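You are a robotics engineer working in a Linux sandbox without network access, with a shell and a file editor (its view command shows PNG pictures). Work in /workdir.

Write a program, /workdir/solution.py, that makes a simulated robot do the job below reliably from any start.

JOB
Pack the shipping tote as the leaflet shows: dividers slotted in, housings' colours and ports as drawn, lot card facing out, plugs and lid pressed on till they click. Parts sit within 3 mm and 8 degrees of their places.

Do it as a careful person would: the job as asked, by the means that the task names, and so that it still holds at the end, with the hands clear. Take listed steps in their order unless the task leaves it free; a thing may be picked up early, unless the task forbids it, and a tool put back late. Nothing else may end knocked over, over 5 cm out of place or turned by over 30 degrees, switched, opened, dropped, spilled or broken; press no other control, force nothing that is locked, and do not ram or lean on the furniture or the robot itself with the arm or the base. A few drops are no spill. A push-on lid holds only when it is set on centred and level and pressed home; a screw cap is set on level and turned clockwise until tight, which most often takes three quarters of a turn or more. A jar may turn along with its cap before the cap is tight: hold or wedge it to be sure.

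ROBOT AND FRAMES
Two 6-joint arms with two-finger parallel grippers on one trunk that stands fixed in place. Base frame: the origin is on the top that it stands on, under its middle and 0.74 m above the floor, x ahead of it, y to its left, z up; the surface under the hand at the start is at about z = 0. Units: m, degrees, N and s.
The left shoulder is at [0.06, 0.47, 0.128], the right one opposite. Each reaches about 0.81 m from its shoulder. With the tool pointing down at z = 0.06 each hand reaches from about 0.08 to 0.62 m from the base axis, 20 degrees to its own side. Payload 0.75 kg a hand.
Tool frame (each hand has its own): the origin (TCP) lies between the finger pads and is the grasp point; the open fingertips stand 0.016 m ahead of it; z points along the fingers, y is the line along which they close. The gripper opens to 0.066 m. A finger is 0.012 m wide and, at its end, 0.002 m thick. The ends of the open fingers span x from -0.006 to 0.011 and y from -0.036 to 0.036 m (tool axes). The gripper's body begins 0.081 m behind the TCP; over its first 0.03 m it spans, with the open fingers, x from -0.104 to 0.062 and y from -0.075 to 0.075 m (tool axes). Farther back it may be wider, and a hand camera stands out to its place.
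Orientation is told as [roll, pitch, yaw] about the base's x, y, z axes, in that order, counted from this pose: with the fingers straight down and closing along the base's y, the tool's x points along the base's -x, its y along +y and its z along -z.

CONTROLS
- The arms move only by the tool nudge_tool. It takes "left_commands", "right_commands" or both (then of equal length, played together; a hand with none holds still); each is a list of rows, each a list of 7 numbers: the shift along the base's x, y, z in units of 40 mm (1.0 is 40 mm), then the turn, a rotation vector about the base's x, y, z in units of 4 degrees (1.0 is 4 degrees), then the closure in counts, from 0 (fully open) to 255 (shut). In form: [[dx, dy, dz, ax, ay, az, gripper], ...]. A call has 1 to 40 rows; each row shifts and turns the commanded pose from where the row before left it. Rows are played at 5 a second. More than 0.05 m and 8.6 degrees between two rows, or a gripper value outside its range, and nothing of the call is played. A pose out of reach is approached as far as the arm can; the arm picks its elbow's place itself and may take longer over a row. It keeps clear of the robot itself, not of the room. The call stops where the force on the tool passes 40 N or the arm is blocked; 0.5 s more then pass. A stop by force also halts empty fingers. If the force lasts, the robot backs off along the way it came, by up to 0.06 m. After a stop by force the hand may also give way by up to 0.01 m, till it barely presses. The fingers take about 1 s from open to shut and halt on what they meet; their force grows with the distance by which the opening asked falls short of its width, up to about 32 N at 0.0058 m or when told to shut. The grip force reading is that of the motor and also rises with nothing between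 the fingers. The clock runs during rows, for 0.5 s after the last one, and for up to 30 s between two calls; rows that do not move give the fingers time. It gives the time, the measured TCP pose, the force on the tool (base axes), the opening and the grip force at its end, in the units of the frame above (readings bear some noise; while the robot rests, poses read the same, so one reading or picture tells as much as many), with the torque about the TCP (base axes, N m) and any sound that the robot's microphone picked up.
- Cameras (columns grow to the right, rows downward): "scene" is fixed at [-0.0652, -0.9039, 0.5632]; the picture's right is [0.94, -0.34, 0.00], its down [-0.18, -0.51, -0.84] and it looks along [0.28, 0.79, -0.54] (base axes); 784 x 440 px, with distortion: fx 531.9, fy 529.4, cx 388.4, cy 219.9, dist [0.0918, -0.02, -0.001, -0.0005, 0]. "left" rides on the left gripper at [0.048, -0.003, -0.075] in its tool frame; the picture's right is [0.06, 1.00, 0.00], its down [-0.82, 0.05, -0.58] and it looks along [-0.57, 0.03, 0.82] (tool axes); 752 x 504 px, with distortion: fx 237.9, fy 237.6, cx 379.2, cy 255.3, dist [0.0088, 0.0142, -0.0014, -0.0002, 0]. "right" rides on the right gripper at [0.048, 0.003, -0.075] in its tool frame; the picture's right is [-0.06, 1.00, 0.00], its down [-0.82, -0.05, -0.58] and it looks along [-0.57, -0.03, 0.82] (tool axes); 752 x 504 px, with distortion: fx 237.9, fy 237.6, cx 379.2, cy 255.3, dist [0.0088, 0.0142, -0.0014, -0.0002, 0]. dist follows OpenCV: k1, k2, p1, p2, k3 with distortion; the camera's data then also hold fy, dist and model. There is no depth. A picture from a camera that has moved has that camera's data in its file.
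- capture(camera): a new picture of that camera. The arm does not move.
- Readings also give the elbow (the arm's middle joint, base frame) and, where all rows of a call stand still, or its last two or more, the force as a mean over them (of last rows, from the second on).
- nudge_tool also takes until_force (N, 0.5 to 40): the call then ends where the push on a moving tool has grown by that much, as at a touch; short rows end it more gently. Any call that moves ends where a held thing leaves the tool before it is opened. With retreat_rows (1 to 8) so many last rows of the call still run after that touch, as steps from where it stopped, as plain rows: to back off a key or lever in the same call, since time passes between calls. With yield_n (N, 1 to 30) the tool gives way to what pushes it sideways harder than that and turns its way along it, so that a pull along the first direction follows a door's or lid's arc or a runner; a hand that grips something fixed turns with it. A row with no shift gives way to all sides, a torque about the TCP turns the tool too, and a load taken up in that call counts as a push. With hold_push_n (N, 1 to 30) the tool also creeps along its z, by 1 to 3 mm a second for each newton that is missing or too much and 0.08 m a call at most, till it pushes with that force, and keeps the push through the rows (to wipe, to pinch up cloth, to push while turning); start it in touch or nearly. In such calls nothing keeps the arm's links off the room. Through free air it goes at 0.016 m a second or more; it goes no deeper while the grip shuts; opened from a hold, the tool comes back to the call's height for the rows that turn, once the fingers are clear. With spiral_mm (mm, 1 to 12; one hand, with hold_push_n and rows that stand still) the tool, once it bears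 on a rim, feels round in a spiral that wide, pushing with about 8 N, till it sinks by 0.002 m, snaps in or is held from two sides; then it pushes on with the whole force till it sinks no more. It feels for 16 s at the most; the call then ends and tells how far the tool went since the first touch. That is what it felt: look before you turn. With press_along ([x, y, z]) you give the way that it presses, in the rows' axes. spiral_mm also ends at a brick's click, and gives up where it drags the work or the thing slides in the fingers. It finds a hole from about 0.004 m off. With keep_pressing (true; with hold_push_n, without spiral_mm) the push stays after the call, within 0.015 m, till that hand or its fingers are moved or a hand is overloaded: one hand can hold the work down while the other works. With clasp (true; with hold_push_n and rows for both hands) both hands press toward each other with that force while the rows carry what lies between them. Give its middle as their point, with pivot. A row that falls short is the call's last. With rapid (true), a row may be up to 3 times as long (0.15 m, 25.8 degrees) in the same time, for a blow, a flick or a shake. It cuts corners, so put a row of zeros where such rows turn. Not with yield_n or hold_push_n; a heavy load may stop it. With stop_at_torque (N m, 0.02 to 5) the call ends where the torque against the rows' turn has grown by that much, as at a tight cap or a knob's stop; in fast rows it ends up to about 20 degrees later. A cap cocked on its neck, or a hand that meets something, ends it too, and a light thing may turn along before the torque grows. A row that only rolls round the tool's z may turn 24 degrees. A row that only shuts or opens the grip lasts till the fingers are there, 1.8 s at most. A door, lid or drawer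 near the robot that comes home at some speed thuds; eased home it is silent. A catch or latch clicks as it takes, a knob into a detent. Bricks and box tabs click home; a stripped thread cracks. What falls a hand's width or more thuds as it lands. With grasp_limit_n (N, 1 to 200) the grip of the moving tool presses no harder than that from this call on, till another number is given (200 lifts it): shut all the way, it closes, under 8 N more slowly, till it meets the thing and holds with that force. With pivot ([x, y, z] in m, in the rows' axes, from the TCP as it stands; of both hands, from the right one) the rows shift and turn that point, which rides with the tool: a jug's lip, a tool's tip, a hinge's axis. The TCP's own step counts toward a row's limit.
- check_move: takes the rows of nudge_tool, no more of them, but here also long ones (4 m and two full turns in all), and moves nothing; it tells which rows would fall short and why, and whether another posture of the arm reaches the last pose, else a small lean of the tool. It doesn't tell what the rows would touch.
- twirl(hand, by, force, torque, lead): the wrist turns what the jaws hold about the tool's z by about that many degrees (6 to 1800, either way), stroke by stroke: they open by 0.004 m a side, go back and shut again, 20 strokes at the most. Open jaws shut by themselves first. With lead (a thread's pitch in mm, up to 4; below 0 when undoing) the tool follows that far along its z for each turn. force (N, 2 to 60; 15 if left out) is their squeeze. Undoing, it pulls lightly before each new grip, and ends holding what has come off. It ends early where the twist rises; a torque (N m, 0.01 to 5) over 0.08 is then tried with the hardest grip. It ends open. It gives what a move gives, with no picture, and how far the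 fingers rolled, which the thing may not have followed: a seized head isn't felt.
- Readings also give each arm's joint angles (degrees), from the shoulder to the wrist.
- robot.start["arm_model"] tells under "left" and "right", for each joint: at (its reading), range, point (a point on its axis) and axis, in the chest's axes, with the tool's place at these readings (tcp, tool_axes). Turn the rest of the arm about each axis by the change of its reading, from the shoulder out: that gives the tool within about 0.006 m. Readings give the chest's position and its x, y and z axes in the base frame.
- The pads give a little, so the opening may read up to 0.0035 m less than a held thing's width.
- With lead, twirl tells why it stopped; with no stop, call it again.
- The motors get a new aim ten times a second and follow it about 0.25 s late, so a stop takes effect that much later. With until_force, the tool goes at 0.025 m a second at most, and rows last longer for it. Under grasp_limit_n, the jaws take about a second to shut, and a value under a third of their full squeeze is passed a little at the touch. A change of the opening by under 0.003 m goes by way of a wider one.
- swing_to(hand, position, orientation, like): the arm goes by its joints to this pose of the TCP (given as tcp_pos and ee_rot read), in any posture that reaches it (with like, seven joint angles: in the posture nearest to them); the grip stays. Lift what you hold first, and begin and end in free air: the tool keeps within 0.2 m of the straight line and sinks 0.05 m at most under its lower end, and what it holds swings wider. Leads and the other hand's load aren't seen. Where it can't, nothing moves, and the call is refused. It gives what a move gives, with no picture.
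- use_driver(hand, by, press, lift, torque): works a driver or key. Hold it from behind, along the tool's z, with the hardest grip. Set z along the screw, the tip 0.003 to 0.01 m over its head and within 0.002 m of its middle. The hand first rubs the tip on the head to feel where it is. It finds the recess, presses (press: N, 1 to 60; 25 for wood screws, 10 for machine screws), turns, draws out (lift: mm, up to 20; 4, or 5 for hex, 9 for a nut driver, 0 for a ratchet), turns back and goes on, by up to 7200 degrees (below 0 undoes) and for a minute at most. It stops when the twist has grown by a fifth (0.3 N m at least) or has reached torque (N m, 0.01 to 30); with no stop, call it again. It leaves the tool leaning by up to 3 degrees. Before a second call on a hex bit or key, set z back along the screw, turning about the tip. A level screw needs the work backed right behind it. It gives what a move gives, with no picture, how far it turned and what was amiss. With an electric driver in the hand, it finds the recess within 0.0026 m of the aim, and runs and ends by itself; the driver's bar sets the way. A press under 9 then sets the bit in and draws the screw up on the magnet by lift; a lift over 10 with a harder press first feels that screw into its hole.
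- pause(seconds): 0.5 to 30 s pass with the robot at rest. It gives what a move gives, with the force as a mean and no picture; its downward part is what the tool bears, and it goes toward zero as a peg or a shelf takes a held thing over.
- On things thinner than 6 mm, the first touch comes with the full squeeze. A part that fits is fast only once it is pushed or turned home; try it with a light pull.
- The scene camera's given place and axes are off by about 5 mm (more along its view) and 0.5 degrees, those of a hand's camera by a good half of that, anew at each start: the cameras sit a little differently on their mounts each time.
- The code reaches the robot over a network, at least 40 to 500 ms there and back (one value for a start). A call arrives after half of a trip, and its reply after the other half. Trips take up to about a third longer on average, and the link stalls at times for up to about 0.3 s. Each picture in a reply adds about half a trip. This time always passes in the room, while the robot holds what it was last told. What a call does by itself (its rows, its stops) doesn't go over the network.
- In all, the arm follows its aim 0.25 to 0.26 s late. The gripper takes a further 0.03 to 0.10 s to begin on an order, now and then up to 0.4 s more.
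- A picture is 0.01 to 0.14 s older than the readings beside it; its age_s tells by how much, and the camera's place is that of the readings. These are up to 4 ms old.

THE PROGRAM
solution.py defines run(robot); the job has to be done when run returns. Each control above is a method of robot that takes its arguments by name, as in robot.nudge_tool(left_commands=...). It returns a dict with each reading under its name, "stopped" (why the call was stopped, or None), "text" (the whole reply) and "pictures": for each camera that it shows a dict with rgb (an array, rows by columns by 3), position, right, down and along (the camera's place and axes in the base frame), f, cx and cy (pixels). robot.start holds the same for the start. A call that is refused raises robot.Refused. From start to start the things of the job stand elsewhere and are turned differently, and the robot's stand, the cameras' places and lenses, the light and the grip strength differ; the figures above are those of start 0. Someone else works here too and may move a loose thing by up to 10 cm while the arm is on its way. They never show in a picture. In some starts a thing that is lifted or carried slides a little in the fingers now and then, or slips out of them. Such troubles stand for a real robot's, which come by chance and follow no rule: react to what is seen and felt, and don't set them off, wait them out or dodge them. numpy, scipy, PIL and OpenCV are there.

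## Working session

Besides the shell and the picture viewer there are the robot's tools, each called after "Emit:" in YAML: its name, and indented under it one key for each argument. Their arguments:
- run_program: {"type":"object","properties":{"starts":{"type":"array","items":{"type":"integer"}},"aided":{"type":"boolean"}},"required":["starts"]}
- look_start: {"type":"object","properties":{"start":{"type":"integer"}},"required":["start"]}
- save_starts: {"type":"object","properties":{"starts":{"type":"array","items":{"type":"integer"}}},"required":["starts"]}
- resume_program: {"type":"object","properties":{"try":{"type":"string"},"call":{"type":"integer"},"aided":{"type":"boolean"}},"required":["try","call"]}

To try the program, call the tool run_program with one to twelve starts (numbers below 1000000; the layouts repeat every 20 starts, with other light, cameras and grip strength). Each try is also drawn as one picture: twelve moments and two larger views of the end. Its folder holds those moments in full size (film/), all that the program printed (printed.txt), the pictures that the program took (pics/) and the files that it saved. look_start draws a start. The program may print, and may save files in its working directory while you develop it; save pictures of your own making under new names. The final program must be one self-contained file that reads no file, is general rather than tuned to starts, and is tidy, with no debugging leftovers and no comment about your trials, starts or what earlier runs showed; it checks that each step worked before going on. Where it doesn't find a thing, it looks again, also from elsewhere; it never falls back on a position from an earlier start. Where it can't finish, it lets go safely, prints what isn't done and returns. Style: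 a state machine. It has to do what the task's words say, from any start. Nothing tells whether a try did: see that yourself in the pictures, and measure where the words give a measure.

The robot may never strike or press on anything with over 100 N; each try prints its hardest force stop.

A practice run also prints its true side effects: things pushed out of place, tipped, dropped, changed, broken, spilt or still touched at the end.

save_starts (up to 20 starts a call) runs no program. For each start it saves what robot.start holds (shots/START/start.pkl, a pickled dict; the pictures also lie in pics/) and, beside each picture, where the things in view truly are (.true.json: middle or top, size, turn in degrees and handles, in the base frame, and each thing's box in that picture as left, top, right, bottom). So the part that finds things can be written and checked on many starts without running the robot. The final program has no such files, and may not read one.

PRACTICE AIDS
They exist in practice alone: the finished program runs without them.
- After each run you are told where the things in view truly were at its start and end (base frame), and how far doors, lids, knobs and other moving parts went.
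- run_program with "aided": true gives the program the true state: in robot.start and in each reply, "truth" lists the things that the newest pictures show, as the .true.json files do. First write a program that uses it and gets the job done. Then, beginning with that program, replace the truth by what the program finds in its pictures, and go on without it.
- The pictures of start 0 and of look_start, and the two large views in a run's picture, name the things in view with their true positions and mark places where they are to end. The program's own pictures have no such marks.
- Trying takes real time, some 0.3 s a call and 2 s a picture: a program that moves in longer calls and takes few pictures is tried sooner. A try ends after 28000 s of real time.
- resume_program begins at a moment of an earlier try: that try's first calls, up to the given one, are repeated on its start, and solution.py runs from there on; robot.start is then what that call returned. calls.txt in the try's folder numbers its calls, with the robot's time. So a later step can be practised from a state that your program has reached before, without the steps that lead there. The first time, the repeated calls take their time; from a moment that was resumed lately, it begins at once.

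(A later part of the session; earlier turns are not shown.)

Emit:
run_program:
  starts: [50,51,52,53,54,55,56,57,58,59]
  aided: true

```text
start 50: the program ran to its end; ended at 899 s after 591 calls; force stops 0; side effects: none; picture: runs/037_start50/film.png
truly, at the start (base frame, m): shipping tote middle [0.257, 0.063, 0.025], turned -69.0 degrees; long divider middle [0.257, 0.341, 0.021], turned -58.0 degrees; short divider middle [0.228, 0.322, 0.021], turned -58.0 degrees; short divider middle [0.2, 0.304, 0.021], turned -58.0 degrees; lot card middle [0.171, 0.286, 0.025], turned -58.0 degrees; valve housing middle [0.222, -0.389, 0.011], turned 20.0 degrees; valve housing middle [0.475, -0.294, 0.011], turned -63.0 degrees; valve housing middle [0.435, -0.044, 0.011], turned 113.0 degrees; valve housing middle [0.403, -0.23, 0.011], turned 77.0 degrees; valve housing middle [0.427, 0.04, 0.011], turned -35.0 degrees; valve housing middle [0.092, -0.19, 0.011], turned -106.0 degrees; port plug middle [0.352, -0.28, 0.011], turned 98.0 degrees; port plug middle [0.496, -0.46, 0.011], turned 24.0 degrees; port plug middle [0.312, -0.213, 0.011], turned 96.0 degrees; port plug middle [0.215, -0.319, 0.011], turned -7.0 degrees; port plug middle [0.259, -0.261, 0.011], turned 119.0 degrees
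truly, at the end (base frame, m): shipping tote middle [0.255, 0.065, 0.025], turned -69.0 degrees; lot card middle [0.189, 0.038, 0.028], turned -69.0 degrees; tote lid middle [0.263, 0.068, 0.057], turned 112.0 degrees; plug holder middle [0.358, -0.38, 0.007], turned -90.0 degrees; divider holder middle [0.214, 0.313, 0.008], turned -58.0 degrees; red hose plug middle [0.355, 0.784, 0.008], turned -90.0 degrees; cloth tray middle [0.318, -0.783, 0.011], turned -90.0 degrees; pink lens cloth middle [0.196, -0.783, 0.01], its own corners [[0.107, -0.642, 0.005], [0.14, -0.921, 0.005], [0.231, -0.924, 0.005], [0.286, -0.645, 0.005]], 53% lying open; green pane cloth middle [0.425, -0.782, 0.012], its own corners [[0.358, -0.649, 0.005], [0.339, -0.911, 0.005], [0.509, -0.911, 0.005], [0.5, -0.655, 0.005]], 43% lying open; red hose middle [0.244, 0.807, 0.004]; red hose plug middle [0.355, 0.83, 0.008], turned -90.0 degrees
The tote is packed.

start 51: the program ran to its end; ended at 966 s after 622 calls; force stops 0; side effects: none; picture: runs/037_start51/film.png
truly, at the start (base frame, m): shipping tote middle [0.312, 0.065, 0.025], turned -99.0 degrees; long divider middle [0.312, 0.327, 0.021], turned -70.0 degrees; short divider middle [0.28, 0.315, 0.021], turned -70.0 degrees; short divider middle [0.248, 0.303, 0.021], turned -70.0 degrees; lot card middle [0.216, 0.291, 0.025], turned -70.0 degrees; valve housing middle [0.489, -0.023, 0.011], turned 90.0 degrees; valve housing middle [0.282, -0.267, 0.011], turned 26.0 degrees; valve housing middle [0.483, 0.145, 0.011], turned 63.0 degrees; valve housing middle [0.516, -0.378, 0.011], turned -93.0 degrees; valve housing middle [0.3, -0.123, 0.011], turned -99.0 degrees; valve housing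 middle [0.409, -0.281, 0.011], turned 108.0 degrees; port plug middle [0.318, -0.451, 0.011], turned 19.0 degrees; port plug middle [0.199, -0.341, 0.011], turned -43.0 degrees; port plug middle [0.432, -0.084, 0.011], turned -167.0 degrees; port plug middle [0.211, -0.306, 0.011], turned -9.0 degrees; port plug middle [0.478, -0.236, 0.011], turned -131.0 degrees
truly, at the end (base frame, m): shipping tote middle [0.311, 0.063, 0.025], turned -100.0 degrees; lot card middle [0.241, 0.075, 0.028], turned -99.0 degrees; tote lid middle [0.32, 0.061, 0.057], turned 80.0 degrees; plug holder middle [0.358, -0.38, 0.007], turned -90.0 degrees; divider holder middle [0.262, 0.309, 0.008], turned -69.0 degrees; cloth tray middle [0.318, -0.783, 0.011], turned -90.0 degrees; pink lens cloth middle [0.196, -0.783, 0.01], its own corners [[0.107, -0.642, 0.005], [0.141, -0.921, 0.005], [0.232, -0.924, 0.005], [0.286, -0.645, 0.005]], 53% lying open; green pane cloth middle [0.425, -0.782, 0.012], its own corners [[0.358, -0.649, 0.005], [0.339, -0.911, 0.005], [0.509, -0.911, 0.005], [0.5, -0.655, 0.005]], 43% lying open
The tote is packed.

start 52: the program ran to its end; ended at 905 s after 603 calls; force stops 0; side effects: none; picture: runs/037_start52/film.png
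truly, at the start (base frame, m): shipping tote middle [0.151, 0.034, 0.025], turned -98.0 degrees; long divider middle [0.333, 0.272, 0.021], turned -120.0 degrees; short divider middle [0.304, 0.289, 0.021], turned -120.0 degrees; short divider middle [0.274, 0.306, 0.021], turned -120.0 degrees; lot card middle [0.245, 0.323, 0.025], turned -120.0 degrees; valve housing middle [0.196, -0.315, 0.011], turned -45.0 degrees; valve housing middle [0.614, -0.333, 0.011], turned 130.0 degrees; valve housing middle [0.467, -0.102, 0.011], turned -10.0 degrees; valve housing middle [0.47, 0.056, 0.011], turned -40.0 degrees; valve housing middle [0.316, -0.115, 0.011], turned -7.0 degrees; valve housing middle [0.302, -0.196, 0.011], turned 148.0 degrees; port plug middle [0.439, -0.183, 0.011], turned -71.0 degrees; port plug middle [0.361, -0.256, 0.011], turned -91.0 degrees; port plug middle [0.18, -0.14, 0.011], turned 156.0 degrees; port plug middle [0.21, -0.241, 0.011], turned -159.0 degrees; port plug middle [0.219, -0.163, 0.011], turned -68.0 degrees
truly, at the end (base frame, m): shipping tote middle [0.151, 0.039, 0.025], turned -96.0 degrees; lot card middle [0.081, 0.046, 0.028], turned -96.0 degrees; tote lid middle [0.16, 0.038, 0.057], turned 84.0 degrees; plug holder middle [0.358, -0.38, 0.007], turned -90.0 degrees; divider holder middle [0.285, 0.301, 0.008], turned -120.0 degrees; red hose plug middle [0.355, 0.784, 0.008], turned -90.0 degrees; cloth tray middle [0.318, -0.783, 0.011], turned -90.0 degrees; pink lens cloth middle [0.196, -0.783, 0.01], its own corners [[0.107, -0.642, 0.005], [0.141, -0.921, 0.005], [0.232, -0.924, 0.005], [0.286, -0.645, 0.005]], 53% lying open; green pane cloth middle [0.425, -0.782, 0.012], its own corners [[0.358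, -0.649, 0.005], [0.339, -0.911, 0.005], [0.509, -0.911, 0.005], [0.5, -0.655, 0.005]], 43% lying open; red hose middle [0.243, 0.807, 0.004]; red hose plug middle [0.355, 0.83, 0.008], turned -90.0 degrees
The tote is packed.

start 53: the program ran to its end; ended at 873 s after 577 calls; force stops 0; side effects: none; picture: runs/037_start53/film.png
truly, at the start (base frame, m): shipping tote middle [0.273, 0.01, 0.025], turned 115.0 degrees; long divider middle [0.361, 0.316, 0.021], turned -74.0 degrees; short divider middle [0.329, 0.307, 0.021], turned -74.0 degrees; short divider middle [0.296, 0.297, 0.021], turned -74.0 degrees; lot card middle [0.263, 0.288, 0.025], turned -74.0 degrees; valve housing middle [0.443, -0.038, 0.011], turned 62.0 degrees; valve housing middle [0.325, -0.574, 0.011], turned -73.0 degrees; valve housing middle [0.298, -0.283, 0.011], turned 107.0 degrees; valve housing middle [0.204, -0.404, 0.011], turned -169.0 degrees; valve housing middle [0.165, -0.178, 0.011], turned -38.0 degrees; valve housing middle [0.525, -0.385, 0.011], turned -179.0 degrees; port plug middle [0.453, -0.416, 0.018], turned 35.0 degrees; port plug middle [0.143, -0.346, 0.011], turned -173.0 degrees; port plug middle [0.455, -0.167, 0.011], turned 75.0 degrees; port plug middle [0.455, -0.52, 0.011], turned -116.0 degrees; port plug middle [0.427, -0.22, 0.011], turned -1.0 degrees
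truly, at the end (base frame, m): shipping tote middle [0.271, 0.011, 0.025], turned 114.0 degrees; lot card middle [0.337, 0.04, 0.028], turned 114.0 degrees; tote lid middle [0.263, 0.007, 0.057], turned -66.0 degrees; plug holder middle [0.417, -0.435, 0.007], turned -89.0 degrees; divider holder middle [0.31, 0.302, 0.008], turned -74.0 degrees; red hose plug middle [0.355, 0.734, 0.008], turned -90.0 degrees; red hose middle [0.243, 0.757, 0.004]; red hose plug middle [0.355, 0.78, 0.008], turned -90.0 degrees
The tote is packed.

start 54: the program ran to its end; ended at 1077 s after 575 calls; force stops 0; side effects: none; picture: runs/037_start54/film.png
truly, at the start (base frame, m): shipping tote middle [0.196, 0.002, 0.025], turned -168.0 degrees; long divider middle [0.302, 0.264, 0.021], turned -95.0 degrees; short divider middle [0.268, 0.267, 0.021], turned -95.0 degrees; short divider middle [0.234, 0.27, 0.021], turned -95.0 degrees; lot card middle [0.2, 0.273, 0.025], turned -95.0 degrees; valve housing middle [0.263, -0.175, 0.011], turned 109.0 degrees; valve housing middle [0.363, -0.557, 0.011], turned 166.0 degrees; valve housing middle [0.375, -0.136, 0.011], turned -176.0 degrees; valve housing middle [0.023, -0.244, 0.011], turned 55.0 degrees; valve housing middle [0.422, -0.309, 0.011], turned 64.0 degrees; valve housing middle [0.468, -0.417, 0.011], turned 1.0 degrees; port plug middle [0.434, -0.215, 0.011], turned -41.0 degrees; port plug middle [0.312, -0.284, 0.011], turned 114.0 degrees; port plug middle [0.41, -0.072, 0.011], turned 71.0 degrees; port plug middle [0.363, -0.049, 0.011], turned -147.0 degrees; port plug middle [0.191, -0.147, 0.011], turned 25.0 degrees
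truly, at the end (base frame, m): shipping tote middle [0.196, 0.003, 0.025], turned -168.0 degrees; lot card middle [0.181, 0.072, 0.028], turned -168.0 degrees; tote lid middle [0.197, -0.006, 0.057], turned 12.0 degrees; plug holder middle [0.308, -0.43, 0.007], turned -90.0 degrees; divider holder middle [0.248, 0.269, 0.008], turned -96.0 degrees; cloth tray middle [0.268, -0.833, 0.011], turned -90.0 degrees; green pane cloth middle [0.375, -0.832, 0.012], its own corners [[0.308, -0.699, 0.005], [0.289, -0.961, 0.005], [0.459, -0.961, 0.005], [0.45, -0.705, 0.005]], 43% lying open
The lot card is not in its place.
The tote is packed.

start 55: the program ran to its end; ended at 965 s after 601 calls; force stops 0; side effects: none; picture: runs/037_start55/film.png
truly, at the start (base frame, m): shipping tote middle [0.288, 0.071, 0.025], turned -107.0 degrees; long divider middle [0.353, 0.367, 0.021], turned -88.0 degrees; short divider middle [0.319, 0.365, 0.021], turned -88.0 degrees; short divider middle [0.285, 0.364, 0.021], turned -88.0 degrees; lot card middle [0.251, 0.363, 0.025], turned -88.0 degrees; valve housing middle [0.461, -0.165, 0.011], turned 99.0 degrees; valve housing middle [0.515, -0.466, 0.011], turned 5.0 degrees; valve housing middle [0.458, 0.168, 0.011], turned 122.0 degrees; valve housing middle [0.61, -0.345, 0.011], turned 23.0 degrees; valve housing middle [0.324, -0.164, 0.011], turned -69.0 degrees; valve housing middle [0.21, -0.361, 0.011], turned -159.0 degrees; port plug middle [0.121, -0.277, 0.011], turned 79.0 degrees; port plug middle [0.48, -0.352, 0.011], turned 168.0 degrees; port plug middle [0.201, -0.102, 0.011], turned -3.0 degrees; port plug middle [0.42, -0.264, 0.011], turned -115.0 degrees; port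 plug middle [0.43, -0.492, 0.011], turned -170.0 degrees
truly, at the end (base frame, m): shipping tote middle [0.29, 0.067, 0.025], turned -106.0 degrees; lot card middle [0.221, 0.087, 0.028], turned -106.0 degrees; tote lid middle [0.298, 0.065, 0.057], turned -106.0 degrees; divider holder middle [0.3, 0.365, 0.008], turned -87.0 degrees; plug holder middle [0.358, -0.38, 0.007], turned -90.0 degrees; cloth tray middle [0.318, -0.783, 0.011], turned -90.0 degrees; red hose plug middle [0.355, 0.784, 0.008], turned -90.0 degrees; pink lens cloth middle [0.196, -0.783, 0.01], its own corners [[0.107, -0.642, 0.005], [0.14, -0.921, 0.005], [0.231, -0.924, 0.005], [0.286, -0.645, 0.005]], 53% lying open; green pane cloth middle [0.425, -0.782, 0.012], its own corners [[0.358, -0.649, 0.005], [0.339, -0.911, 0.005], [0.509, -0.911, 0.005], [0.5, -0.655, 0.005]], 43% lying open; red hose middle [0.244, 0.807, 0.004]; red hose plug middle [0.355, 0.83, 0.008], turned -90.0 degrees
The tote is packed.

start 56: the program ran to its end; ended at 1233 s after 744 calls; force stops 0; side effects: none; picture: runs/037_start56/film.png
truly, at the start (base frame, m): shipping tote middle [0.216, 0.084, 0.025], turned 78.0 degrees; long divider middle [0.291, 0.43, 0.021], turned -87.0 degrees; short divider middle [0.257, 0.428, 0.021], turned -87.0 degrees; short divider middle [0.223, 0.426, 0.021], turned -87.0 degrees; lot card middle [0.189, 0.425, 0.025], turned -87.0 degrees; valve housing middle [0.128, -0.127, 0.011], turned -177.0 degrees; valve housing middle [0.354, -0.053, 0.011], turned -104.0 degrees; valve housing middle [0.458, 0.058, 0.011], turned 126.0 degrees; valve housing middle [0.433, -0.241, 0.011], turned -32.0 degrees; valve housing middle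 [0.186, -0.244, 0.011], turned -159.0 degrees; valve housing middle [0.224, -0.133, 0.011], turned 71.0 degrees; port plug middle [0.474, -0.097, 0.011], turned 46.0 degrees; port plug middle [0.279, -0.371, 0.011], turned 35.0 degrees; port plug middle [0.488, -0.319, 0.011], turned -29.0 degrees; port plug middle [0.621, -0.221, 0.011], turned -26.0 degrees; port plug middle [0.171, -0.172, 0.011], turned 119.0 degrees
truly, at the end (base frame, m): shipping tote middle [0.215, 0.099, 0.025], turned 79.0 degrees; lot card middle [0.285, 0.085, 0.028], turned 79.0 degrees; tote lid middle [0.206, 0.101, 0.057], turned 79.0 degrees; divider holder middle [0.239, 0.427, 0.008], turned -87.0 degrees; plug holder middle [0.358, -0.33, 0.007], turned -90.0 degrees; cloth tray middle [0.318, -0.733, 0.011], turned -90.0 degrees; pink lens cloth middle [0.196, -0.733, 0.01], its own corners [[0.107, -0.592, 0.005], [0.141, -0.871, 0.005], [0.232, -0.874, 0.005], [0.286, -0.595, 0.005]], 53% lying open; green pane cloth middle [0.425, -0.732, 0.012], its own corners [[0.358, -0.599, 0.005], [0.339, -0.861, 0.005], [0.509, -0.861, 0.005], [0.5, -0.605, 0.005]], 43% lying open; red hose plug middle [0.355, 0.834, 0.008], turned -90.0 degrees
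The tote is packed.

start 57: the program ran to its end; ended at 854 s after 559 calls; force stops 0; side effects: none; picture: runs/037_start57/film.png
truly, at the start (base frame, m): shipping tote middle [0.276, 0.068, 0.025], turned -81.0 degrees; long divider middle [0.335, 0.333, 0.021], turned -85.0 degrees; short divider middle [0.301, 0.33, 0.021], turned -85.0 degrees; short divider middle [0.267, 0.327, 0.021], turned -85.0 degrees; lot card middle [0.233, 0.324, 0.025], turned -85.0 degrees; valve housing middle [0.359, -0.107, 0.011], turned 101.0 degrees; valve housing middle [0.404, -0.452, 0.011], turned 173.0 degrees; valve housing middle [0.476, -0.056, 0.011], turned 49.0 degrees; valve housing middle [0.476, -0.197, 0.011], turned -59.0 degrees; valve housing middle [0.075, -0.101, 0.011], turned 125.0 degrees; valve housing middle [0.35, -0.246, 0.011], turned 93.0 degrees; port plug middle [0.153, -0.215, 0.011], turned -13.0 degrees; port plug middle [0.195, -0.336, 0.011], turned -67.0 degrees; port plug middle [0.463, -0.383, 0.011], turned -8.0 degrees; port plug middle [0.164, -0.137, 0.011], turned 46.0 degrees; port plug middle [0.229, -0.25, 0.011], turned -139.0 degrees
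truly, at the end (base frame, m): shipping tote middle [0.277, 0.062, 0.025], turned -82.0 degrees; lot card middle [0.206, 0.052, 0.028], turned -82.0 degrees; tote lid middle [0.285, 0.063, 0.057], turned -82.0 degrees; plug holder middle [0.358, -0.38, 0.007], turned -90.0 degrees; divider holder middle [0.282, 0.329, 0.008], turned -85.0 degrees; cloth tray middle [0.318, -0.783, 0.011], turned -90.0 degrees; pink lens cloth middle [0.196, -0.783, 0.01], its own corners [[0.107, -0.642, 0.005], [0.141, -0.921, 0.005], [0.232, -0.924, 0.005], [0.286, -0.645, 0.005]], 53% lying open; green pane cloth middle [0.425, -0.782, 0.012], its own corners [[0.358, -0.649, 0.005], [0.339, -0.911, 0.005], [0.509, -0.911, 0.005], [0.5, -0.655, 0.005]], 43% lying open; red hose middle [0.243, 0.807, 0.004]
The tote is packed.

start 58: the program ran to its end; ended at 995 s after 645 calls; force stops 0; side effects: none; picture: runs/037_start58/film.png
truly, at the start (base frame, m): shipping tote middle [0.234, 0.044, 0.025], turned 45.0 degrees; long divider middle [0.244, 0.305, 0.021], turned -55.0 degrees; short divider middle [0.216, 0.285, 0.021], turned -55.0 degrees; short divider middle [0.189, 0.266, 0.021], turned -55.0 degrees; lot card middle [0.161, 0.246, 0.025], turned -55.0 degrees; valve housing middle [0.201, -0.274, 0.011], turned -81.0 degrees; valve housing middle [0.303, -0.188, 0.011], turned 121.0 degrees; valve housing middle [0.187, -0.156, 0.011], turned -24.0 degrees; valve housing middle [0.351, -0.496, 0.011], turned -149.0 degrees; valve housing middle [0.192, -0.451, 0.011], turned 102.0 degrees; valve housing middle [0.499, -0.371, 0.011], turned -93.0 degrees; port plug middle [0.314, -0.313, 0.011], turned -68.0 degrees; port plug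 middle [0.312, -0.274, 0.011], turned 4.0 degrees; port plug middle [0.56, -0.331, 0.011], turned 11.0 degrees; port plug middle [0.412, -0.205, 0.011], turned -8.0 degrees; port plug middle [0.409, -0.128, 0.011], turned -178.0 degrees
truly, at the end (base frame, m): shipping tote middle [0.236, 0.043, 0.025], turned 44.0 degrees; lot card middle [0.285, -0.009, 0.028], turned 44.0 degrees; tote lid middle [0.229, 0.049, 0.057], turned 45.0 degrees; plug holder middle [0.358, -0.38, 0.007], turned -90.0 degrees; divider holder middle [0.203, 0.276, 0.008], turned -55.0 degrees; cloth tray middle [0.318, -0.783, 0.011], turned -90.0 degrees; pink lens cloth middle [0.196, -0.783, 0.01], its own corners [[0.107, -0.642, 0.005], [0.14, -0.921, 0.005], [0.231, -0.924, 0.005], [0.286, -0.645, 0.005]], 53% lying open; green pane cloth middle [0.425, -0.782, 0.012], its own corners [[0.358, -0.649, 0.005], [0.339, -0.911, 0.005], [0.509, -0.911, 0.005], [0.5, -0.655, 0.005]], 43% lying open; red hose middle [0.244, 0.807, 0.004]
The tote is packed.

start 59: the program ran to its end; ended at 827 s after 564 calls; force stops 0; side effects: none; picture: runs/037_start59/film.png
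truly, at the start (base frame, m): shipping tote middle [0.329, 0.05, 0.025], turned -90.0 degrees; long divider middle [0.305, 0.339, 0.021], turned -110.0 degrees; short divider middle [0.273, 0.35, 0.021], turned -110.0 degrees; short divider middle [0.241, 0.362, 0.021], turned -110.0 degrees; lot card middle [0.209, 0.374, 0.025], turned -110.0 degrees; valve housing middle [0.505, -0.283, 0.011], turned 6.0 degrees; valve housing middle [0.162, -0.003, 0.011], turned -130.0 degrees; valve housing middle [0.277, -0.298, 0.011], turned -135.0 degrees; valve housing middle [0.495, -0.155, 0.011], turned -97.0 degrees; valve housing middle [0.45, 0.053, 0.011], turned -115.0 degrees; valve housing middle [0.425, -0.175, 0.011], turned -138.0 degrees; port plug middle [0.199, -0.231, 0.011], turned 143.0 degrees; port plug middle [0.269, -0.445, 0.011], turned -33.0 degrees; port plug middle [0.083, 0.001, 0.011], turned 153.0 degrees; port plug middle [0.369, -0.104, 0.011], turned -15.0 degrees; port plug middle [0.55, -0.414, 0.011], turned -149.0 degrees
truly, at the end (base frame, m): shipping tote middle [0.329, 0.044, 0.025], turned -90.0 degrees; lot card middle [0.257, 0.043, 0.028], turned -90.0 degrees; tote lid middle [0.338, 0.044, 0.057], turned 90.0 degrees; plug holder middle [0.358, -0.38, 0.007], turned -90.0 degrees; divider holder middle [0.251, 0.358, 0.008], turned -110.0 degrees; red hose plug middle [0.355, 0.784, 0.008], turned -90.0 degrees; cloth tray middle [0.318, -0.783, 0.011], turned -90.0 degrees; pink lens cloth middle [0.196, -0.783, 0.01], its own corners [[0.107, -0.642, 0.005], [0.14, -0.921, 0.005], [0.231, -0.924, 0.005], [0.286, -0.645, 0.005]], 53% lying open; green pane cloth middle [0.425, -0.782, 0.012], its own corners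 [[0.358, -0.649, 0.005], [0.339, -0.911, 0.005], [0.509, -0.911, 0.005], [0.5, -0.655, 0.005]], 43% lying open; red hose middle [0.244, 0.807, 0.004]; red hose plug middle [0.355, 0.83, 0.008], turned -90.0 degrees
The tote is packed.
```

```bash
cd /workdir && R=$(cd runs; ls -d 037_*); ./ev $R | cut -c1-1200; ./judge $R
```

```text
== 037_start50
 longL shorL shorL purpR purpR purpL | 224 oranR c0.4 l3: SLIP233 EX244+ oranR | 267 oranL c1.0 l3: SLIP276 EX285+ oranL | 310 oranR c12.0 l35 RELAY F: m!313 EX319+ oranR plugR plugR plugR plugR plugR plugR | 499 lotL c0.2 l0: <510 read> s519 S ok p!541 p!543 ok lid(L [591 The tote is packed.]
== 037_start51
 longL shorL shorL purpL purpR | 211 purpR c5.4 l30 RELAY: SLIP219 EX230+ | 230 purpR c3.7 l15 RELAY: purpL oranR | 291 oranR c1.7 l15: s311 S ok | 326 oranR c0.5 l0 RELAY: oranL plugR plugR plugR plugR | 452 plugL c2.5 l0: m!455 plugR | 477 plugR c10.0 l55 RELAY F: EX485+ | 485 plugR c0.2 l0 RELAY F: SLIP493 EX504+ | 504 plugR c9.1 l55 RELAY F: plugL | 545 lotL c0.3 l0: <561 read> h!565 S ok p!581 p!581 p!583 ok lid(L [622 The tote is packed.]
== 037_start52
| 62 longL c0.1 l0: h!83 S ok shorL shorL | 164 purpR c0.6 l3: s185 s195 S ok purpR purpR oranR oranR oranL plugR plugR plugR plugR plugR plugR | 485 lotL c3.1 l15: <503 read> h!507 s516 h!521 s529 h!534 S ok p!550 p!550 p!553 p!553 p!556 ok lid(L [603 The tote is packed.]
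== 037_start53
 longL shorL shorL purpR purpR purpR oranR oranR oranR plugR plugR plugR plugR plugR plugR | 472 lotL c0.4 l0: <487 read> s500 h!505 s512 S ok p!535 ok lid(L [577 The tote is packed.]
== 037_start54
 longL shorL shorL purpR purpR purpR oranR oranR oranR plugR plugR plugR plugR plugR plugR | 439 lotL c0.3 l0: <453 read> h!457 S ok p!485 p!485 p!488 p!507 [507 The lot card is not in its place.] BAD507 | 507 lotL c0.6 l0: ok ok lid(L [575 The tote is packed.]
== 037_start55
 longL | 90 shorL c0.0 l0: s118 S ok shorL purpR purpL | 232 purpR c0.5 l0 RELAY: purpL oranR oranR | 323 oranR c2.6 l15 RELAY: oranL plugR plugR plugL plugR plugR plugR | 524 lotL c0.3 l0: <538 read> h!542 S ok p!557 ok lid(L [601 The tote is packed.]
== 037_start56
 longL shorL shorL | 153 purpR c0.4 l3: SLIP162 EX173+ purpR purpL purpL oranR oranR | 287 oranR c0.8 l0 RELAY: SLIP298 EX309+ | 309 oranL c10.2 l40 RELAY F: [316 pick: the left arm was stopped: it fell short] | 319 oranR c10.4 l40 RELAY F: [329 set_down: the orange has turned in the f] <332 carry SET_DOWN r 0.7> | 340 oranL c11.2 l55 RELAY F: m!343 EX357- | 357 oranL c10.8 l35 RELAY F: EX366+ | 366 oranL c13.4 l55 RELAY F: | 391 oranL c0.4 l3: m!393 oranL plugR plugR | 469 plugR c0.7 l15: m!471 plugR plugR plugR EX560- EX570+ | 570 plugR c3.1 l5 RELAY F: | 587 plugR c8.9 l55 RELAY F: plugL | 635 lotL c8.6 l30: <650 read> h!654 s660 h!665 S ok ok | 684 lid(L c0.0 l0: SLIP694 EX703+ | 703 lid(L c0.0 l0: h!716 h!722 S ok [744 The tote is packed.]
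== 037_start57
 longL shorL shorL | 158 purpR c0.4 l3: s181 S ok | 195 purpR c2.0 l15: s215 S ok | 230 purpR c1.2 l15 RELAY: purpL oranR oranR oranL plugR plugR plugR plugR plugR plugR | 484 lotL c0.3 l0: <496 read> S ok p!514 ok lid(L [559 The tote is packed.]
== 037_start58
| 52 longL c0.0 l0: s83 [86 insert: the long divider has turned in the finge] <90 carry INSERT l 0.2> S ok shorL shorL purpR | 212 purpR c1.1 l3: SLIP223 EX234+ purpR | 261 purpR c8.7 l50 RELAY F: | 277 purpR c10.9 l50 RELAY F: | 293 purpL c0.8 l3: m!296 purpL | 319 oranR c0.6 l3: s338 S ok oranR | 377 oranR c5.6 l15 RELAY: oranL plugR plugR plugR plugR plugR plugR | 557 lotL c0.3 l0: <572 read> S ok p!591 p!593 p!596 p!599 ok lid(L [645 The tote is packed.]
== 037_start59
 longL shorL shorL purpR purpL purpR oranR oranL oranR plugR plugR plugR plugR plugL plugR | 489 lotL c4.8 l15: <502 read> S ok p!519 ok lid(L [564 The tote is packed.]
start50 long 0.4/0 shor 0.8/0 valv 1.3/1 port 1.9/2 lot 1.6/0 tote(0!) 0.0/0 | tote moves
start51 long 0.9/0 shor 0.9/0 valv 1.6/1 port 2.0/2 lot 0.4/1 tote(0!) 0.0/0 | tote moves
start52 long 0.9/0 shor 0.9/0 valv 1.1/0 port 2.2/0 lot 1.0/0 tote(0!) 0.0/0 | tote moves
start53 long 1.2/0 shor 0.8/0 valv 1.7/1 port 1.6/1 lot 0.9/0 tote(0!) 0.0/0 | tote moves
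start54 long 1.1/0 shor 1.0/0 valv 1.6/0 port(5!) 1.5/0 lot 0.8/0 tote(0!) 0.0/0 | tote moves
start55 long 1.6/0 shor 1.1/0 valv 2.4/0 port 2.2/2 lot 0.6/0 tote 0.7/0 | tote moves
start56 long 0.8/0 shor 1.1/0 valv 1.7/1 port 1.7/1 lot 0.4/0 tote 0.4/0 | tote moves
start57 long 0.8/0 shor 1.2/0 valv 1.2/0 port(5!) 1.7/1 lot 0.4/0 tote(0!) 0.0/0 | tote moves
start58 long 1.6/0 shor 1.1/0 valv 1.6/1 port 1.7/1 lot 0.9/0 tote 0.9/1 | tote moves
start59 long 1.3/0 shor 0.9/1 valv 1.5/0 port 1.9/2 lot 1.2/0 tote 0.1/0 | tote moves
```

```bash
cd /workdir && cat dev/rp.py | head -60; python3 - <<'P'
import sys;sys.path.insert(0,'/workdir/dev')
from rp import *
for run in ('037_start54','037_start57'):
    L=recs(run)
    c=None;last={}
    for n,(m,k,r) in enumerate(L):
        T=r.get('truth',[]);to=[t for t in T if t['name']=='shipping tote']
        if to: c=np.array(to[0]['centre'])*1e3;a=np.radians(to[0]['yaw'])
        if c is None: continue
        R=np.array([[np.cos(a),np.sin(a)],[-np.sin(a),np.cos(a)]])
        for t in T:
            if t['name']=='port plug':
                x=np.array(t['centre'])*1e3;d=np.r_[R@(x-c)[:2]-(0,8.9),x[2]]
                if abs(d[0])<112 and abs(d[1])<64 and d[2]<40: last[(round((d[0]+13)/76),round(d[1]/33))]=(n,d.round(1),t['tilt'])
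    print(run);[print('  ',k,v) for k,v in sorted(last.items())]
P
```

```text
"""Offline replay of a recorded run."""
import sys,pickle,glob,re,io,cv2,numpy as np
sys.path[:0]=['/workdir/dev','/workdir']
def recs(run):
    f=open(f'/workdir/runs/{run}/rec.pkl','rb');L=[]
    while True:
        try: L.append(pickle.load(f))
        except EOFError: return L
def picfiles(run):
    return sorted(glob.glob(f'/workdir/runs/{run}/pics/*.png'),key=lambda f:int(f.split('/')[-1].split('_')[0]))
class End(BaseException): pass
class Replay:
    class Refused(Exception): pass
    def __init__(s,run,out=None,until=10**9):
        s.L=recs(run);s.n=0;s.out=out or sys.stdout;s.until=until;s.t=0
        F=picfiles(run);s.F=[f for f in F if '/000_' not in f];s.k=0
        s.start=s.L[0][2]
        for c,p in s.start['pictures'].items(): p['rgb']=cv2.imread(f'/workdir/runs/{run}/pics/000_{c}.png')[:,:,::-1]
    def __getattr__(s,m):
        def f(**k):
            if s.n+1>=len(s.L) or s.n>=s.until: raise End()
            s.n+=1;mm,kk,r=s.L[s.n]
            if mm!=m or (m=='capture' and kk!=k): print('DIVERGED at',s.n,m,mm);raise End()
            r=dict(r);r['pictures']={c:dict(p) for c,p in r['pictures'].items()};s.t=r.get('time_s',s.t)
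            if m=='capture':
                for c,p in r['pictures'].items():
                    assert s.F[s.k].endswith(c+'.png'),(s.F[s.k],c);p['rgb']=cv2.imread(s.F[s.k])[:,:,::-1];s.k+=1
            return r
        return f
def load(path='/workdir/solution.py'):
    import types
    m=types.ModuleType('sol');sys.modules['sol']=m;exec(compile(open(path).read(),path,'exec'),m.__dict__)
    m.VIEWS={}
    i=m.View.__init__
    def init(s,p,*a,**k): i(s,p,*a,**k);s.rgb=p['rgb'];s.n=m.G['r'].n;m.VIEWS[s.n]=s if m.KEEP(s.n) else None
    m.View.__init__=init;m.KEEP=lambda n:True
    return m
def snaps(run):
    import os
    L=[];p=f'/workdir/runs/{run}/snap.pkl'
    if not os.path.exists(p): return L
    f=open(p,'rb')
    while True:
        try: L.append(pickle.load(f))
        except EOFError: return L
def replay(m,run,until=10**9,out=None,since=None):
    m.VIEWS.clear();r=Replay(run,out or io.StringIO(),until)
    S=[s for s in snaps(run) if s[0]<(since or 0)]
    if S: r.n,m.G['snap']=S[-1];r.k=sum(l[0]=='capture' for l in r.L[:r.n+1])
    try: m.run(r)
    except End: pass
    return m.G.get('p')
def gam(a,g=0.7): return (255*(a/255.)**g).astype(np.uint8)
def show(m,v,things=(),s=1,g=.7,dim=True):
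    im=gam(np.ascontiguousarray(v.rgb[:,:,::-1]),g)
    if dim: im[v.free==0]=im[v.free==0]//3*2
    im=cv2.resize(im,None,fx=s,fy=s,interpolation=cv2.INTER_CUBIC)
    for t in things:
        pose=t.pose;seen,outward=v._visible(t.shape.edges,pose,[(None,b) for b in t.shape.solids]+list(getattr(t,'screens',[])))
        if len(seen)<2: continue
037_start54
   (-1, 1) (575, array([-88.3,  32.4,  30. ]), 0)
   (0, -1) (575, array([-12.3, -32.9,  31. ]), 0)
   (0, 1) (575, array([-11.7,  32.4,  31. ]), 0)
   (1, -1) (575, array([ 63.2, -33.6,  31. ]), 0)
   (1, 1) (575, array([64. , 32.7, 31. ]), 0)
037_start57
   (-1, -1) (559, array([-88.3, -33.8,  30. ]), 0)
   (-1, 1) (559, array([-89.2,  31.9,  31. ]), 1)
   (0, -1) (559, array([-12.5, -33.4,  30. ]), 0)
   (1, -1) (559, array([ 63.3, -32.9,  30. ]), 0)
   (1, 1) (559, array([63.3, 31.7, 30. ]), 0)
```

```bash
cd /workdir && python3 - <<'P'
import sys;sys.path.insert(0,'/workdir/dev')
from rp import *
import collections
for run in ('037_start54','037_start57','037_start50'):
    L=recs(run)
    print(run,collections.Counter(len(r.get('truth',[])) for m,k,r in L))
    print([t['name'] for t in L[-1][2]['truth']])
P
./lg 037_start54 439 575 150 | head -90; ls runs/037_start54/pics | tail -30 | tr '\n' ' '; cat dev/k12.py
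```

```text
037_start54 Counter({16: 576})
['shipping tote', 'long divider', 'short divider', 'short divider', 'lot card', 'valve housing', 'valve housing', 'valve housing', 'valve housing', 'valve housing', 'valve housing', 'port plug', 'port plug', 'port plug', 'port plug', 'port plug']
037_start57 Counter({16: 560})
['shipping tote', 'long divider', 'short divider', 'short divider', 'lot card', 'valve housing', 'valve housing', 'valve housing', 'valve housing', 'valve housing', 'valve housing', 'port plug', 'port plug', 'port plug', 'port plug', 'port plug']
037_start50 Counter({16: 592})
['shipping tote', 'long divider', 'short divider', 'lot card', 'valve housing', 'valve housing', 'valve housing', 'valve housing', 'valve housing', 'valve housing', 'port plug', 'port plug', 'port plug', 'port plug', 'port plug', 'port plug']
439 remember lot (196,277,25 y-95) 
439 CHOOSE t=771 lot (196,277,25 y-95) [ 0. -80.2] left cost 0.3 lean 0 
441 measure left 1.00 20 [ 0.4 0.4 0. -0.1 0.1 -0.2] 
443 measure left 1.00 28 [-0.1 0. -0. -0. -0. -0. ] 
445 grip 1.2
447 wood 27973:0.00
448 at [-0.7 -1.4 59.1 -1.1 -0.3 0.3] F [-1. 2.3 -1. ] w1.2 
450 held right 1.00 36 [ 0.5 0.9 0.7 -0. -0.5 0.9] 
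451 at [ 6.9 -5.8 59.4 -0.7 4.2 152.2] F [-0.4 2.9 -0.6] w1.2 
452 held right 0.92 22 [-1. -3. -1.3 -0.6 0.4 0.1] 
453 at [-3.8 -5.4 61.2 -3.5 -1.3 2.1] F [ 0.1 1.1 -1.5] w1.2 
453 NOTE read
454 tote right 0.96 185 [ 1.6 2.5 -1.4 0.3 -0.2 0.2]
454 held right 0.97 35 [ 1.2 0.7 0.1 -0.2 -0.4 0.1] 
455 tote left 0.95 148 [-0.4 -0.6 -0. -0. 0. 0. ]
455 held left 0.79 49 [ 0. 0.5 0. -0.4 0. -0.7] 
456 at [ 0.4 1.8 17.8 -0.4 0. -0.2] F [-0.2 -0.6 1.5] w1.2 
457 tote right 0.95 183 [ 0.2 0.3 -0.1 0. -0. -0. ]
457 held right 1.00 9 [-0.3 0.2 -0.1 -0. -0.8 0.1] FAIL
458 tote left 0.82 135 [ 0.3 0. 0.6 -0. -0. -0.1]
458 held left 0.74 29 [ 0. -0.1 -0. -0.1 -0. 0.1] 
459 at [-0.3 1.3 17. 0.5 0.3 -0.2] F [ 0.6 -3.8 -1. ] w1.2 
460 at [ 0.3 -0.1 10.9 -0.4 0.2 -0.2] F [-0.6 0.1 0.7] w1.2 
461 at [ 0.1 -1.6 7.9 -0.9 0.1 -0.2] F [0. 0.7 1. ] w1.2 
462 at [ 0.5 -0.4 -1.9 -0.7 0.1 -0. ] F [ 0.1 1.8 10. ] w1.2 {'push': 4, }
463 at [ 0.4 -0.3 -1.8 -0.7 0.1 -0. ] F [0.2 3.9 5.6] w1.2 
463 SEAT True {'feel': False}
467 tote left 0.76 240 [ 0.9 4. -0.2 -0. -0.1 -0.1]
467 packed 0.84 47 [-1.1 -1.4 0.4 0.7 -1.1 0. ] 
467 notsits lot card [ 0. -80.2]
470 tote left 0.76 237 [-0.4 -0.1 0.4 0.1 0. -0.1]
470 packed 0.93 41 [ 0.3 -2.9 0.2 2.4 -0.5 0. ] 
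470 notsits lot card [ 0. -80.2]
473 tote right 0.75 258 [ 0.4 0.2 -0.7 -0.1 0. 0. ]
473 packed 0.98 44 [ 0.1 -1.7 -0. 3.9 0. -0.2] 
473 notsits lot card [ 0. -80.2]
476 tote left 0.77 234 [-0.2 -0.5 0. 0. -0. -0.1]
476 packed 0.92 34 [ 0. -1.9 -0.1 3.7 -0.2 -0.3] 
476 notsits lot card [ 0. -80.2]
479 tote right 0.82 276 [ 0.1 -0.1 -0. -0.1 -0. 0. ]
479 packed 0.97 39 [ 0.2 -1.5 -0.3 3.9 -0.2 -0.5] 
479 notsits lot card [ 0. -80.2]
482 tote left 0.87 317 [-0.4 0.4 0.4 0. -0. 0. ]
482 packed 0.86 12 [ 0. -1.3 -0. 1.3 0.4 0.8] 
482 CHECK True 1
485 tote right 0.94 231 [-0.2 -1.2 0.3 -0.2 0.1 0. ]
485 packed 0.97 98 [-0. -0.1 0.4 0.5 -0.1 -0. ] 
485 packed 1.00 81 [-0.1 -0.3 0.6 0.4 -0. 0. ] 
485 packed 0.74 73 [-0.3 1.6 0.8 -1. 0. -0.2] 
485 packed 0.91 31 [ 0.2 -0.1 0.4 0.8 -0. 0. ] 
485 packed 1.00 39 [ 0.6 0.1 0.3 0.9 0.3 -0.2] 
485 packed 1.00 20 [-0. -0. 0.1 0.3 0.2 -0.2] 
485 packed 1.00 25 [ 0.5 0.1 0.2 -0.2 0.7 0.2] 
485 packed 1.00 11 [ 0.2 0.3 -0.1 0.1 0.1 -0.6] FAIL
485 notsits orange housing [-76. -33.]
485 packed 0.00 0 [0. 0. 0. 0. 0. 0.] FAIL
485 notsits orange housing [ 76. -33.]
485 packed 0.96 49 [ 0.5 0.1 -0.3 -0. 0.1 -0. ] 
485 packed 0.96 43 [ 0.3 0.2 0.4 1. -0.1 -0. ] 
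485 packed 0.93 41 [0. 0.4 0.5 1.7 1.7 0. ] 
485 packed 1.00 36 [-0. 0.1 0.1 0.9 -0. 0. ] 
485 packed 0.85 35 [-0.7 0.1 0.3 1.2 1.8 0. ] 
485 packed 1.00 31 [ 0.1 0.4 0.2 -0.5 1.5 -0. ] 
485 packed 0.91 43 [ 0.1 -1.2 0.4 0.6 -0.5 0.5] 
485 notsits lot card [ 0. -80.2]
488 tote left 0.96 167 [-0.2 -0.8 0.1 -0.1 0. -0.1]
488 packed 1.00 35 [ 0.6 0.5 0.9 -0.2 0.5 0. ] 
488 packed 0.00 0 [0. 0. 0. 0. 0. 0.] FAIL
488 notsits orange housing [ 76. -33.]
488 packed 0.82 14 [-0.1 -0.8 0.5 1. -0.3 0.5] 
488 notsits lot card [ 0. -80.2]
490 tote left 0.95 354 [-0.6 0.2 0.3 0.1 0. 0. ]
490 packed 1.00 35 [0.5 0. 1. 0.2 0.2 0.2] 
490 packed 0.41 7 [ 0.8 0.5 -0.9 -1.4 1.4 3.5] 
490 notsits lot card [ 0. -80.2]
492 tote left 0.77 239 [-0. 0.1 -0.1 0. 0. -0. ]
492 packed 0.94 45 [-0.6 -2.8 0.2 2.6 -0.4 0.2] 
492 notsits lot card [ 0. -80.2]
495 tote right 0.79 246 [ 0.6 1. -0.8 0.1 -0.1 0. ]
495 packed 1.00 44 [ 0.1 -1.6 0.1 3.8 0.1 0.2] 
495 notsits lot card [ 0. -80.2]
498 tote left 0.80 243 [ 0.3 -0.4 -0. -0. -0. -0. ]
498 packed 1.00 37 [ 0.1 -1.6 0. 4.1 -0.2 -0.2] 
498 notsits lot card [ 0. -80.2]
501 tote right 0.82 280 [-0.4 -0.9 0.4 -0.2 0.1 -0. ]
501 packed 0.92 36 [ 0.1 -1.9 -0.1 3.6 -0.1 -0.3] 
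501 notsits lot card [ 0. -80.2]
504 tote left 0.89 327 [-0.2 0.2 0.5 0. -0. 0. ]
504 packed 0.86 12 [-0.1 -1.3 -0. 1.3 0.6 0.8] 
504 notsits lot card [ 0. -80.2]
581_left.json 581_left.png 584_right.json 584_right.png 588_left.json 588_left.png 590_left.json 590_left.png 592_left.json 592_left.png 599_right.json 599_right.png 600_left.json 600_left.png 602_right.json 602_right.png 603_left.json 603_left.png 614_left.json 614_left.png 618_right.json 618_right.png 621_left.json 621_left.png 624_right.json 624_right.png 627_left.json 627_left.png 630_right.json 630_right.png # k12 RUN:n,n ... : raw crops round the red/true thing nearest the picture's aim, no replay
import sys;sys.path.insert(0,'/workdir/dev')
from rp import *
ims=[];lab=[]
for arg in sys.argv[1:]:
    run,ns=arg.split(':');L=recs(run)
    for n in map(int,ns.split(',')):
        while L[n][0]!='capture': n-=1
        im=pic(run,n);ims.append(cv2.resize(im[20:260,256:496],None,fx=1.5,fy=1.5,interpolation=cv2.INTER_CUBIC));lab.append('%s:%d'%(run[-2:],n))
mont(ims,4,'/workdir/v/m.png',1,lab)
```

```bash
cd /workdir && python3 dev/tr.py 037_start54 462 530 "lot card" "shipping tote" | head -20; ./lg 037_start54 504 535 150 | grep -v packed | head -40; cat dev/k13.py dev/k7.py
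```

```text
467 shipping [196   3  25] y-168 t0 z[ 0 50] | lot [180  75  28] y-168 t8 z[ 8 48]
527 shipping [196   3  25] y-168 t0 z[ 0 50] | lot [181  72  28] y-168 t0 z[ 8 48]
504 tote left 0.89 327 [-0.2 0.2 0.5 0. -0. 0. ]
504 notsits lot card [ 0. -80.2]
507 tote right 0.83 292 [-0.3 -0.7 0.1 -0. 0. 0. ]
507 notsits lot card [ 0. -80.2]
507 PRINT The lot card is not in its place.
507 remember lot (181,74,27 y-167) 
507 CHECK False 16
507 CHOOSE t=935 lot (181,74,27 y-167) [ 0. -80.2] left cost 0.6 lean 0 
510 tote left 0.71 208 [-0. -0. -0.1 0. 0. 0. ]
510 measure left 0.91 51 [-0.9 0. 0.1 6.7 1.4 -0.1] 
512 tote left FAIL 0.63 153
512 measure left 0.97 59 [-0.4 0.5 0.1 0.7 0.2 -0. ] 
517 grip 1.2
518 at [-0.8 0.8 3. 1. 0.5 0.1] F [-1.2 4.9 0.1] w1.2 
519 at [-0.7 0.9 1.1 0.2 0.2 -0. ] F [-0.9 3.8 0.4] w1.2 
520 at [-0.7 0.9 1. 0.2 0.2 -0. ] F [-1.5 4.4 1.7] w1.2 
521 at [-0.7 1. 1. 0.2 0.2 -0. ] F [-0.9 2.6 1.3] w1.2 
522 at [-0.8 0.7 0.9 -0.1 0.2 0.2] F [-0.5 2.8 -0.7] w1.2 
523 at [-0.7 0.8 0.9 -0.1 -0.1 0.1] F [1.2 1.5 1.5] w1.2 
527 tote left 0.81 244 [ 0.1 0.3 -0.1 0. -0. -0. ]
527 CHECK True 1
530 tote right 1.00 223 [ 0.2 -0.6 -0.1 -0.1 -0. 0. ]
530 notsits lot card [ 0. -80.2]
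533 tote left 0.82 264 [-0.2 0.1 0. -0. 0. -0. ]
533 CHECK True 16
533 CHOOSE t=985 lid(511,327,7 y97) [0. 0.] left cost 0.1 lean 0 
535 measure left 1.00 113 [ 0.2 0.3 -0.2 -0.1 -0.2 0.1] 
# k13 RUN:n,n : zooms of Handler.measure fits
import sys;sys.path.insert(0,'/workdir/dev')
from rp import *
ims=[];lab=[]
for arg in sys.argv[1:]:
    run,ns=arg.split(':');ns=[int(x) for x in ns.split(',')]
    m=loadrun(run);m.KEEP=lambda k:False;f=m.resting_match
    def h(v,t,c,screens):
        r=f(v,t,c,screens)
        if v.n in ns:
            x=m.Thing(t.shape,r.pose);x.screens=screens;ims.append(zoom(m,v,[x],300,25));lab.append('%d %.2f %.2f %d c%s'%(v.n,r.share,r.weakest,r.count,(lambda c:c and '%.2f'%c)(m.contrast(v,x))))
        return r
    m.resting_match=h;replay(m,run,max(ns),since=min(ns))
mont(ims,4,'/workdir/v/m.png',1,lab)
"zooms on the card at these calls"
import sys;sys.path.insert(0,'/workdir/dev')
from rp import *
ims=[];lab=[]
for a in sys.argv[1:]:
    run,ns=a.split(':');L=recs(run)
    for n in map(int,ns.split(',')):
        mm,k,r=L[n];T={t['name']:np.array(t['centre']) for l in L[:n+1] for t in l[2].get('truth',[])}
        p=r['pictures'][k['camera']];d=np.array(p['position'])-T['lot card']
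        x=np.array([p['right'],p['down'],p['along']])@-d;px=x[:2]/x[2]*p['f']+(p['cx'],p['cy'])
        ims.append(cv2.resize(cv2.getRectSubPix(pic(run,n),(150,150),tuple(px.tolist())),(300,300),interpolation=cv2.INTER_CUBIC));lab.append('%s:%d %s %s'%(run[9:],n,k['camera'][0],(d*100).astype(int)))
mont(ims,5,'v/m.png',1,lab)
```

```bash
cd /workdir && cat > dev/cardend.py <<'P'
import sys;sys.path.insert(0,'/workdir/dev')
from rp import *
import os
for run in sys.argv[1:]:
    if not os.path.exists('/workdir/runs/%s/rec.pkl'%run): continue
    L=recs(run);out=[];prev=None
    for n,(m,k,r) in enumerate(L):
        T={t['name']:t for t in r.get('truth',[])}
        if 'lot card' not in T or 'shipping tote' not in T: continue
        to=T['shipping tote'];c=np.array(to['centre'])*1e3;a=np.radians(to['yaw']);R=np.array([[np.cos(a),np.sin(a)],[-np.sin(a),np.cos(a)]])
        t=T['lot card'];x=np.array(t['centre'])*1e3;d=np.r_[R@(x-c)[:2]-(0,8.9),x[2]]-(0,-80.2,28)
        if np.linalg.norm(d)<9 and abs(d[2])<2:
            if prev is None or abs(t['tilt']-prev)>1: out.append('%d:(%.1f,%.1f) t%d'%(n,d[0],d[1],t['tilt']));prev=t['tilt']
            last='end %d:(%.1f,%.1f) t%d'%(n,d[0],d[1],t['tilt'])
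    if out: print(run,*out,last)
P
python3 dev/cardend.py $(cd runs; ls -d 02[0-5]_* 037_*)
```

```text
021_start14 619:(0.5,0.4) t1 end 778:(0.5,0.4) t0
021_start15 767:(0.8,0.7) t1 end 1148:(0.8,0.7) t0
022_start12 538:(1.6,1.0) t1 540:(0.8,-1.1) t5 541:(0.6,0.8) t0 1710:(0.2,1.3) t4 1754:(1.3,-0.7) t0 1796:(1.2,2.3) t6 1831:(1.2,1.3) t1 1870:(1.3,-0.7) t5 1873:(1.2,1.3) t7 1895:(1.2,0.3) t1 1940:(1.2,1.3) t5 1964:(0.2,1.3) t1 end 1997:(0.2,1.3) t0
022_start14 525:(0.3,0.7) t1 end 610:(0.1,-0.3) t0
023_start20 500:(0.4,1.0) t1 end 559:(0.4,1.0) t0
023_start21 571:(-1.6,0.6) t0 end 619:(-0.3,0.6) t0
023_start22 643:(1.6,0.7) t0 end 695:(0.5,-0.1) t0
023_start23 602:(0.5,-0.8) t0 end 647:(-0.5,0.3) t0
023_start24 663:(1.2,0.5) t0 end 711:(1.4,-0.5) t0
023_start26 671:(0.7,0.9) t0 end 724:(0.6,0.1) t0
023_start27 654:(-1.3,-0.4) t1 end 698:(0.1,0.1) t0
023_start28 503:(-1.0,-0.7) t0 end 548:(0.0,-0.7) t0
023_start33 614:(-0.4,0.1) t1 end 667:(0.9,0.7) t0
023_start37 685:(0.1,0.1) t0 end 958:(0.5,-0.3) t0
024_start25 529:(0.0,0.1) t1 end 576:(0.0,0.1) t0
024_start29 614:(0.1,1.0) t1 end 664:(-0.9,1.0) t0
024_start30 659:(1.6,0.0) t1 end 707:(1.2,-0.9) t0
024_start31 550:(0.1,0.4) t0 end 602:(1.1,0.6) t0
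024_start32 566:(0.6,0.8) t2 568:(0.8,-1.1) t6 569:(0.7,-0.1) t0 end 658:(0.7,-0.1) t0
024_start35 570:(0.8,0.4) t0 end 625:(0.8,0.4) t0
024_start36 575:(-0.1,-0.3) t0 end 650:(-0.1,-0.3) t0
024_start37 550:(0.9,0.3) t1 end 614:(0.9,0.3) t0
024_start38 534:(-0.7,-0.1) t1 end 592:(0.0,0.6) t0
024_start39 529:(1.0,0.3) t1 end 576:(1.0,0.3) t0
025_start20 509:(0.7,-0.1) t2 511:(0.7,-0.1) t0 end 565:(0.7,-0.1) t0
025_start32 518:(-0.0,0.1) t1 end 582:(-0.0,0.1) t0
025_start35 543:(0.8,0.4) t0 end 591:(0.8,0.4) t0
025_start36 511:(-0.1,-0.3) t0 513:(-1.2,-1.3) t8 568:(-0.1,-0.3) t0 end 631:(-0.1,-0.3) t0
025_start41 598:(-0.7,0.1) t1 601:(-0.4,-1.6) t4 end 646:(-0.8,-2.1) t4
025_start42 719:(1.4,0.6) t1 end 776:(0.3,-0.3) t0
025_start43 556:(0.6,1.2) t0 558:(0.5,-0.8) t5 end 606:(0.5,-1.8) t6
025_start44 549:(-0.5,-1.0) t1 end 600:(-0.8,-0.7) t0
037_start50 533:(0.6,0.4) t1 end 591:(1.6,0.0) t0
037_start51 573:(-0.6,0.1) t0 end 622:(0.3,0.3) t0
037_start52 540:(1.7,-0.0) t1 end 603:(0.4,1.0) t0
037_start53 527:(-0.4,-0.8) t1 end 577:(-0.4,-0.8) t0
037_start54 462:(0.3,0.7) t0 464:(0.7,-2.5) t7 517:(-0.1,-1.3) t2 524:(0.3,0.7) t0 end 575:(0.3,0.7) t0
037_start55 549:(1.4,1.7) t0 end 601:(-0.2,-0.5) t0
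037_start56 674:(-0.1,-0.3) t0 676:(-1.2,-1.3) t4 728:(-1.4,-0.3) t2 729:(-0.4,-0.1) t0 end 744:(-0.4,-0.1) t0
037_start57 506:(0.2,0.6) t1 end 559:(0.0,-0.4) t0
037_start58 583:(-0.9,-0.1) t0 end 645:(-0.9,-0.1) t0
037_start59 511:(1.0,-0.7) t0 end 564:(1.0,-0.7) t0
```

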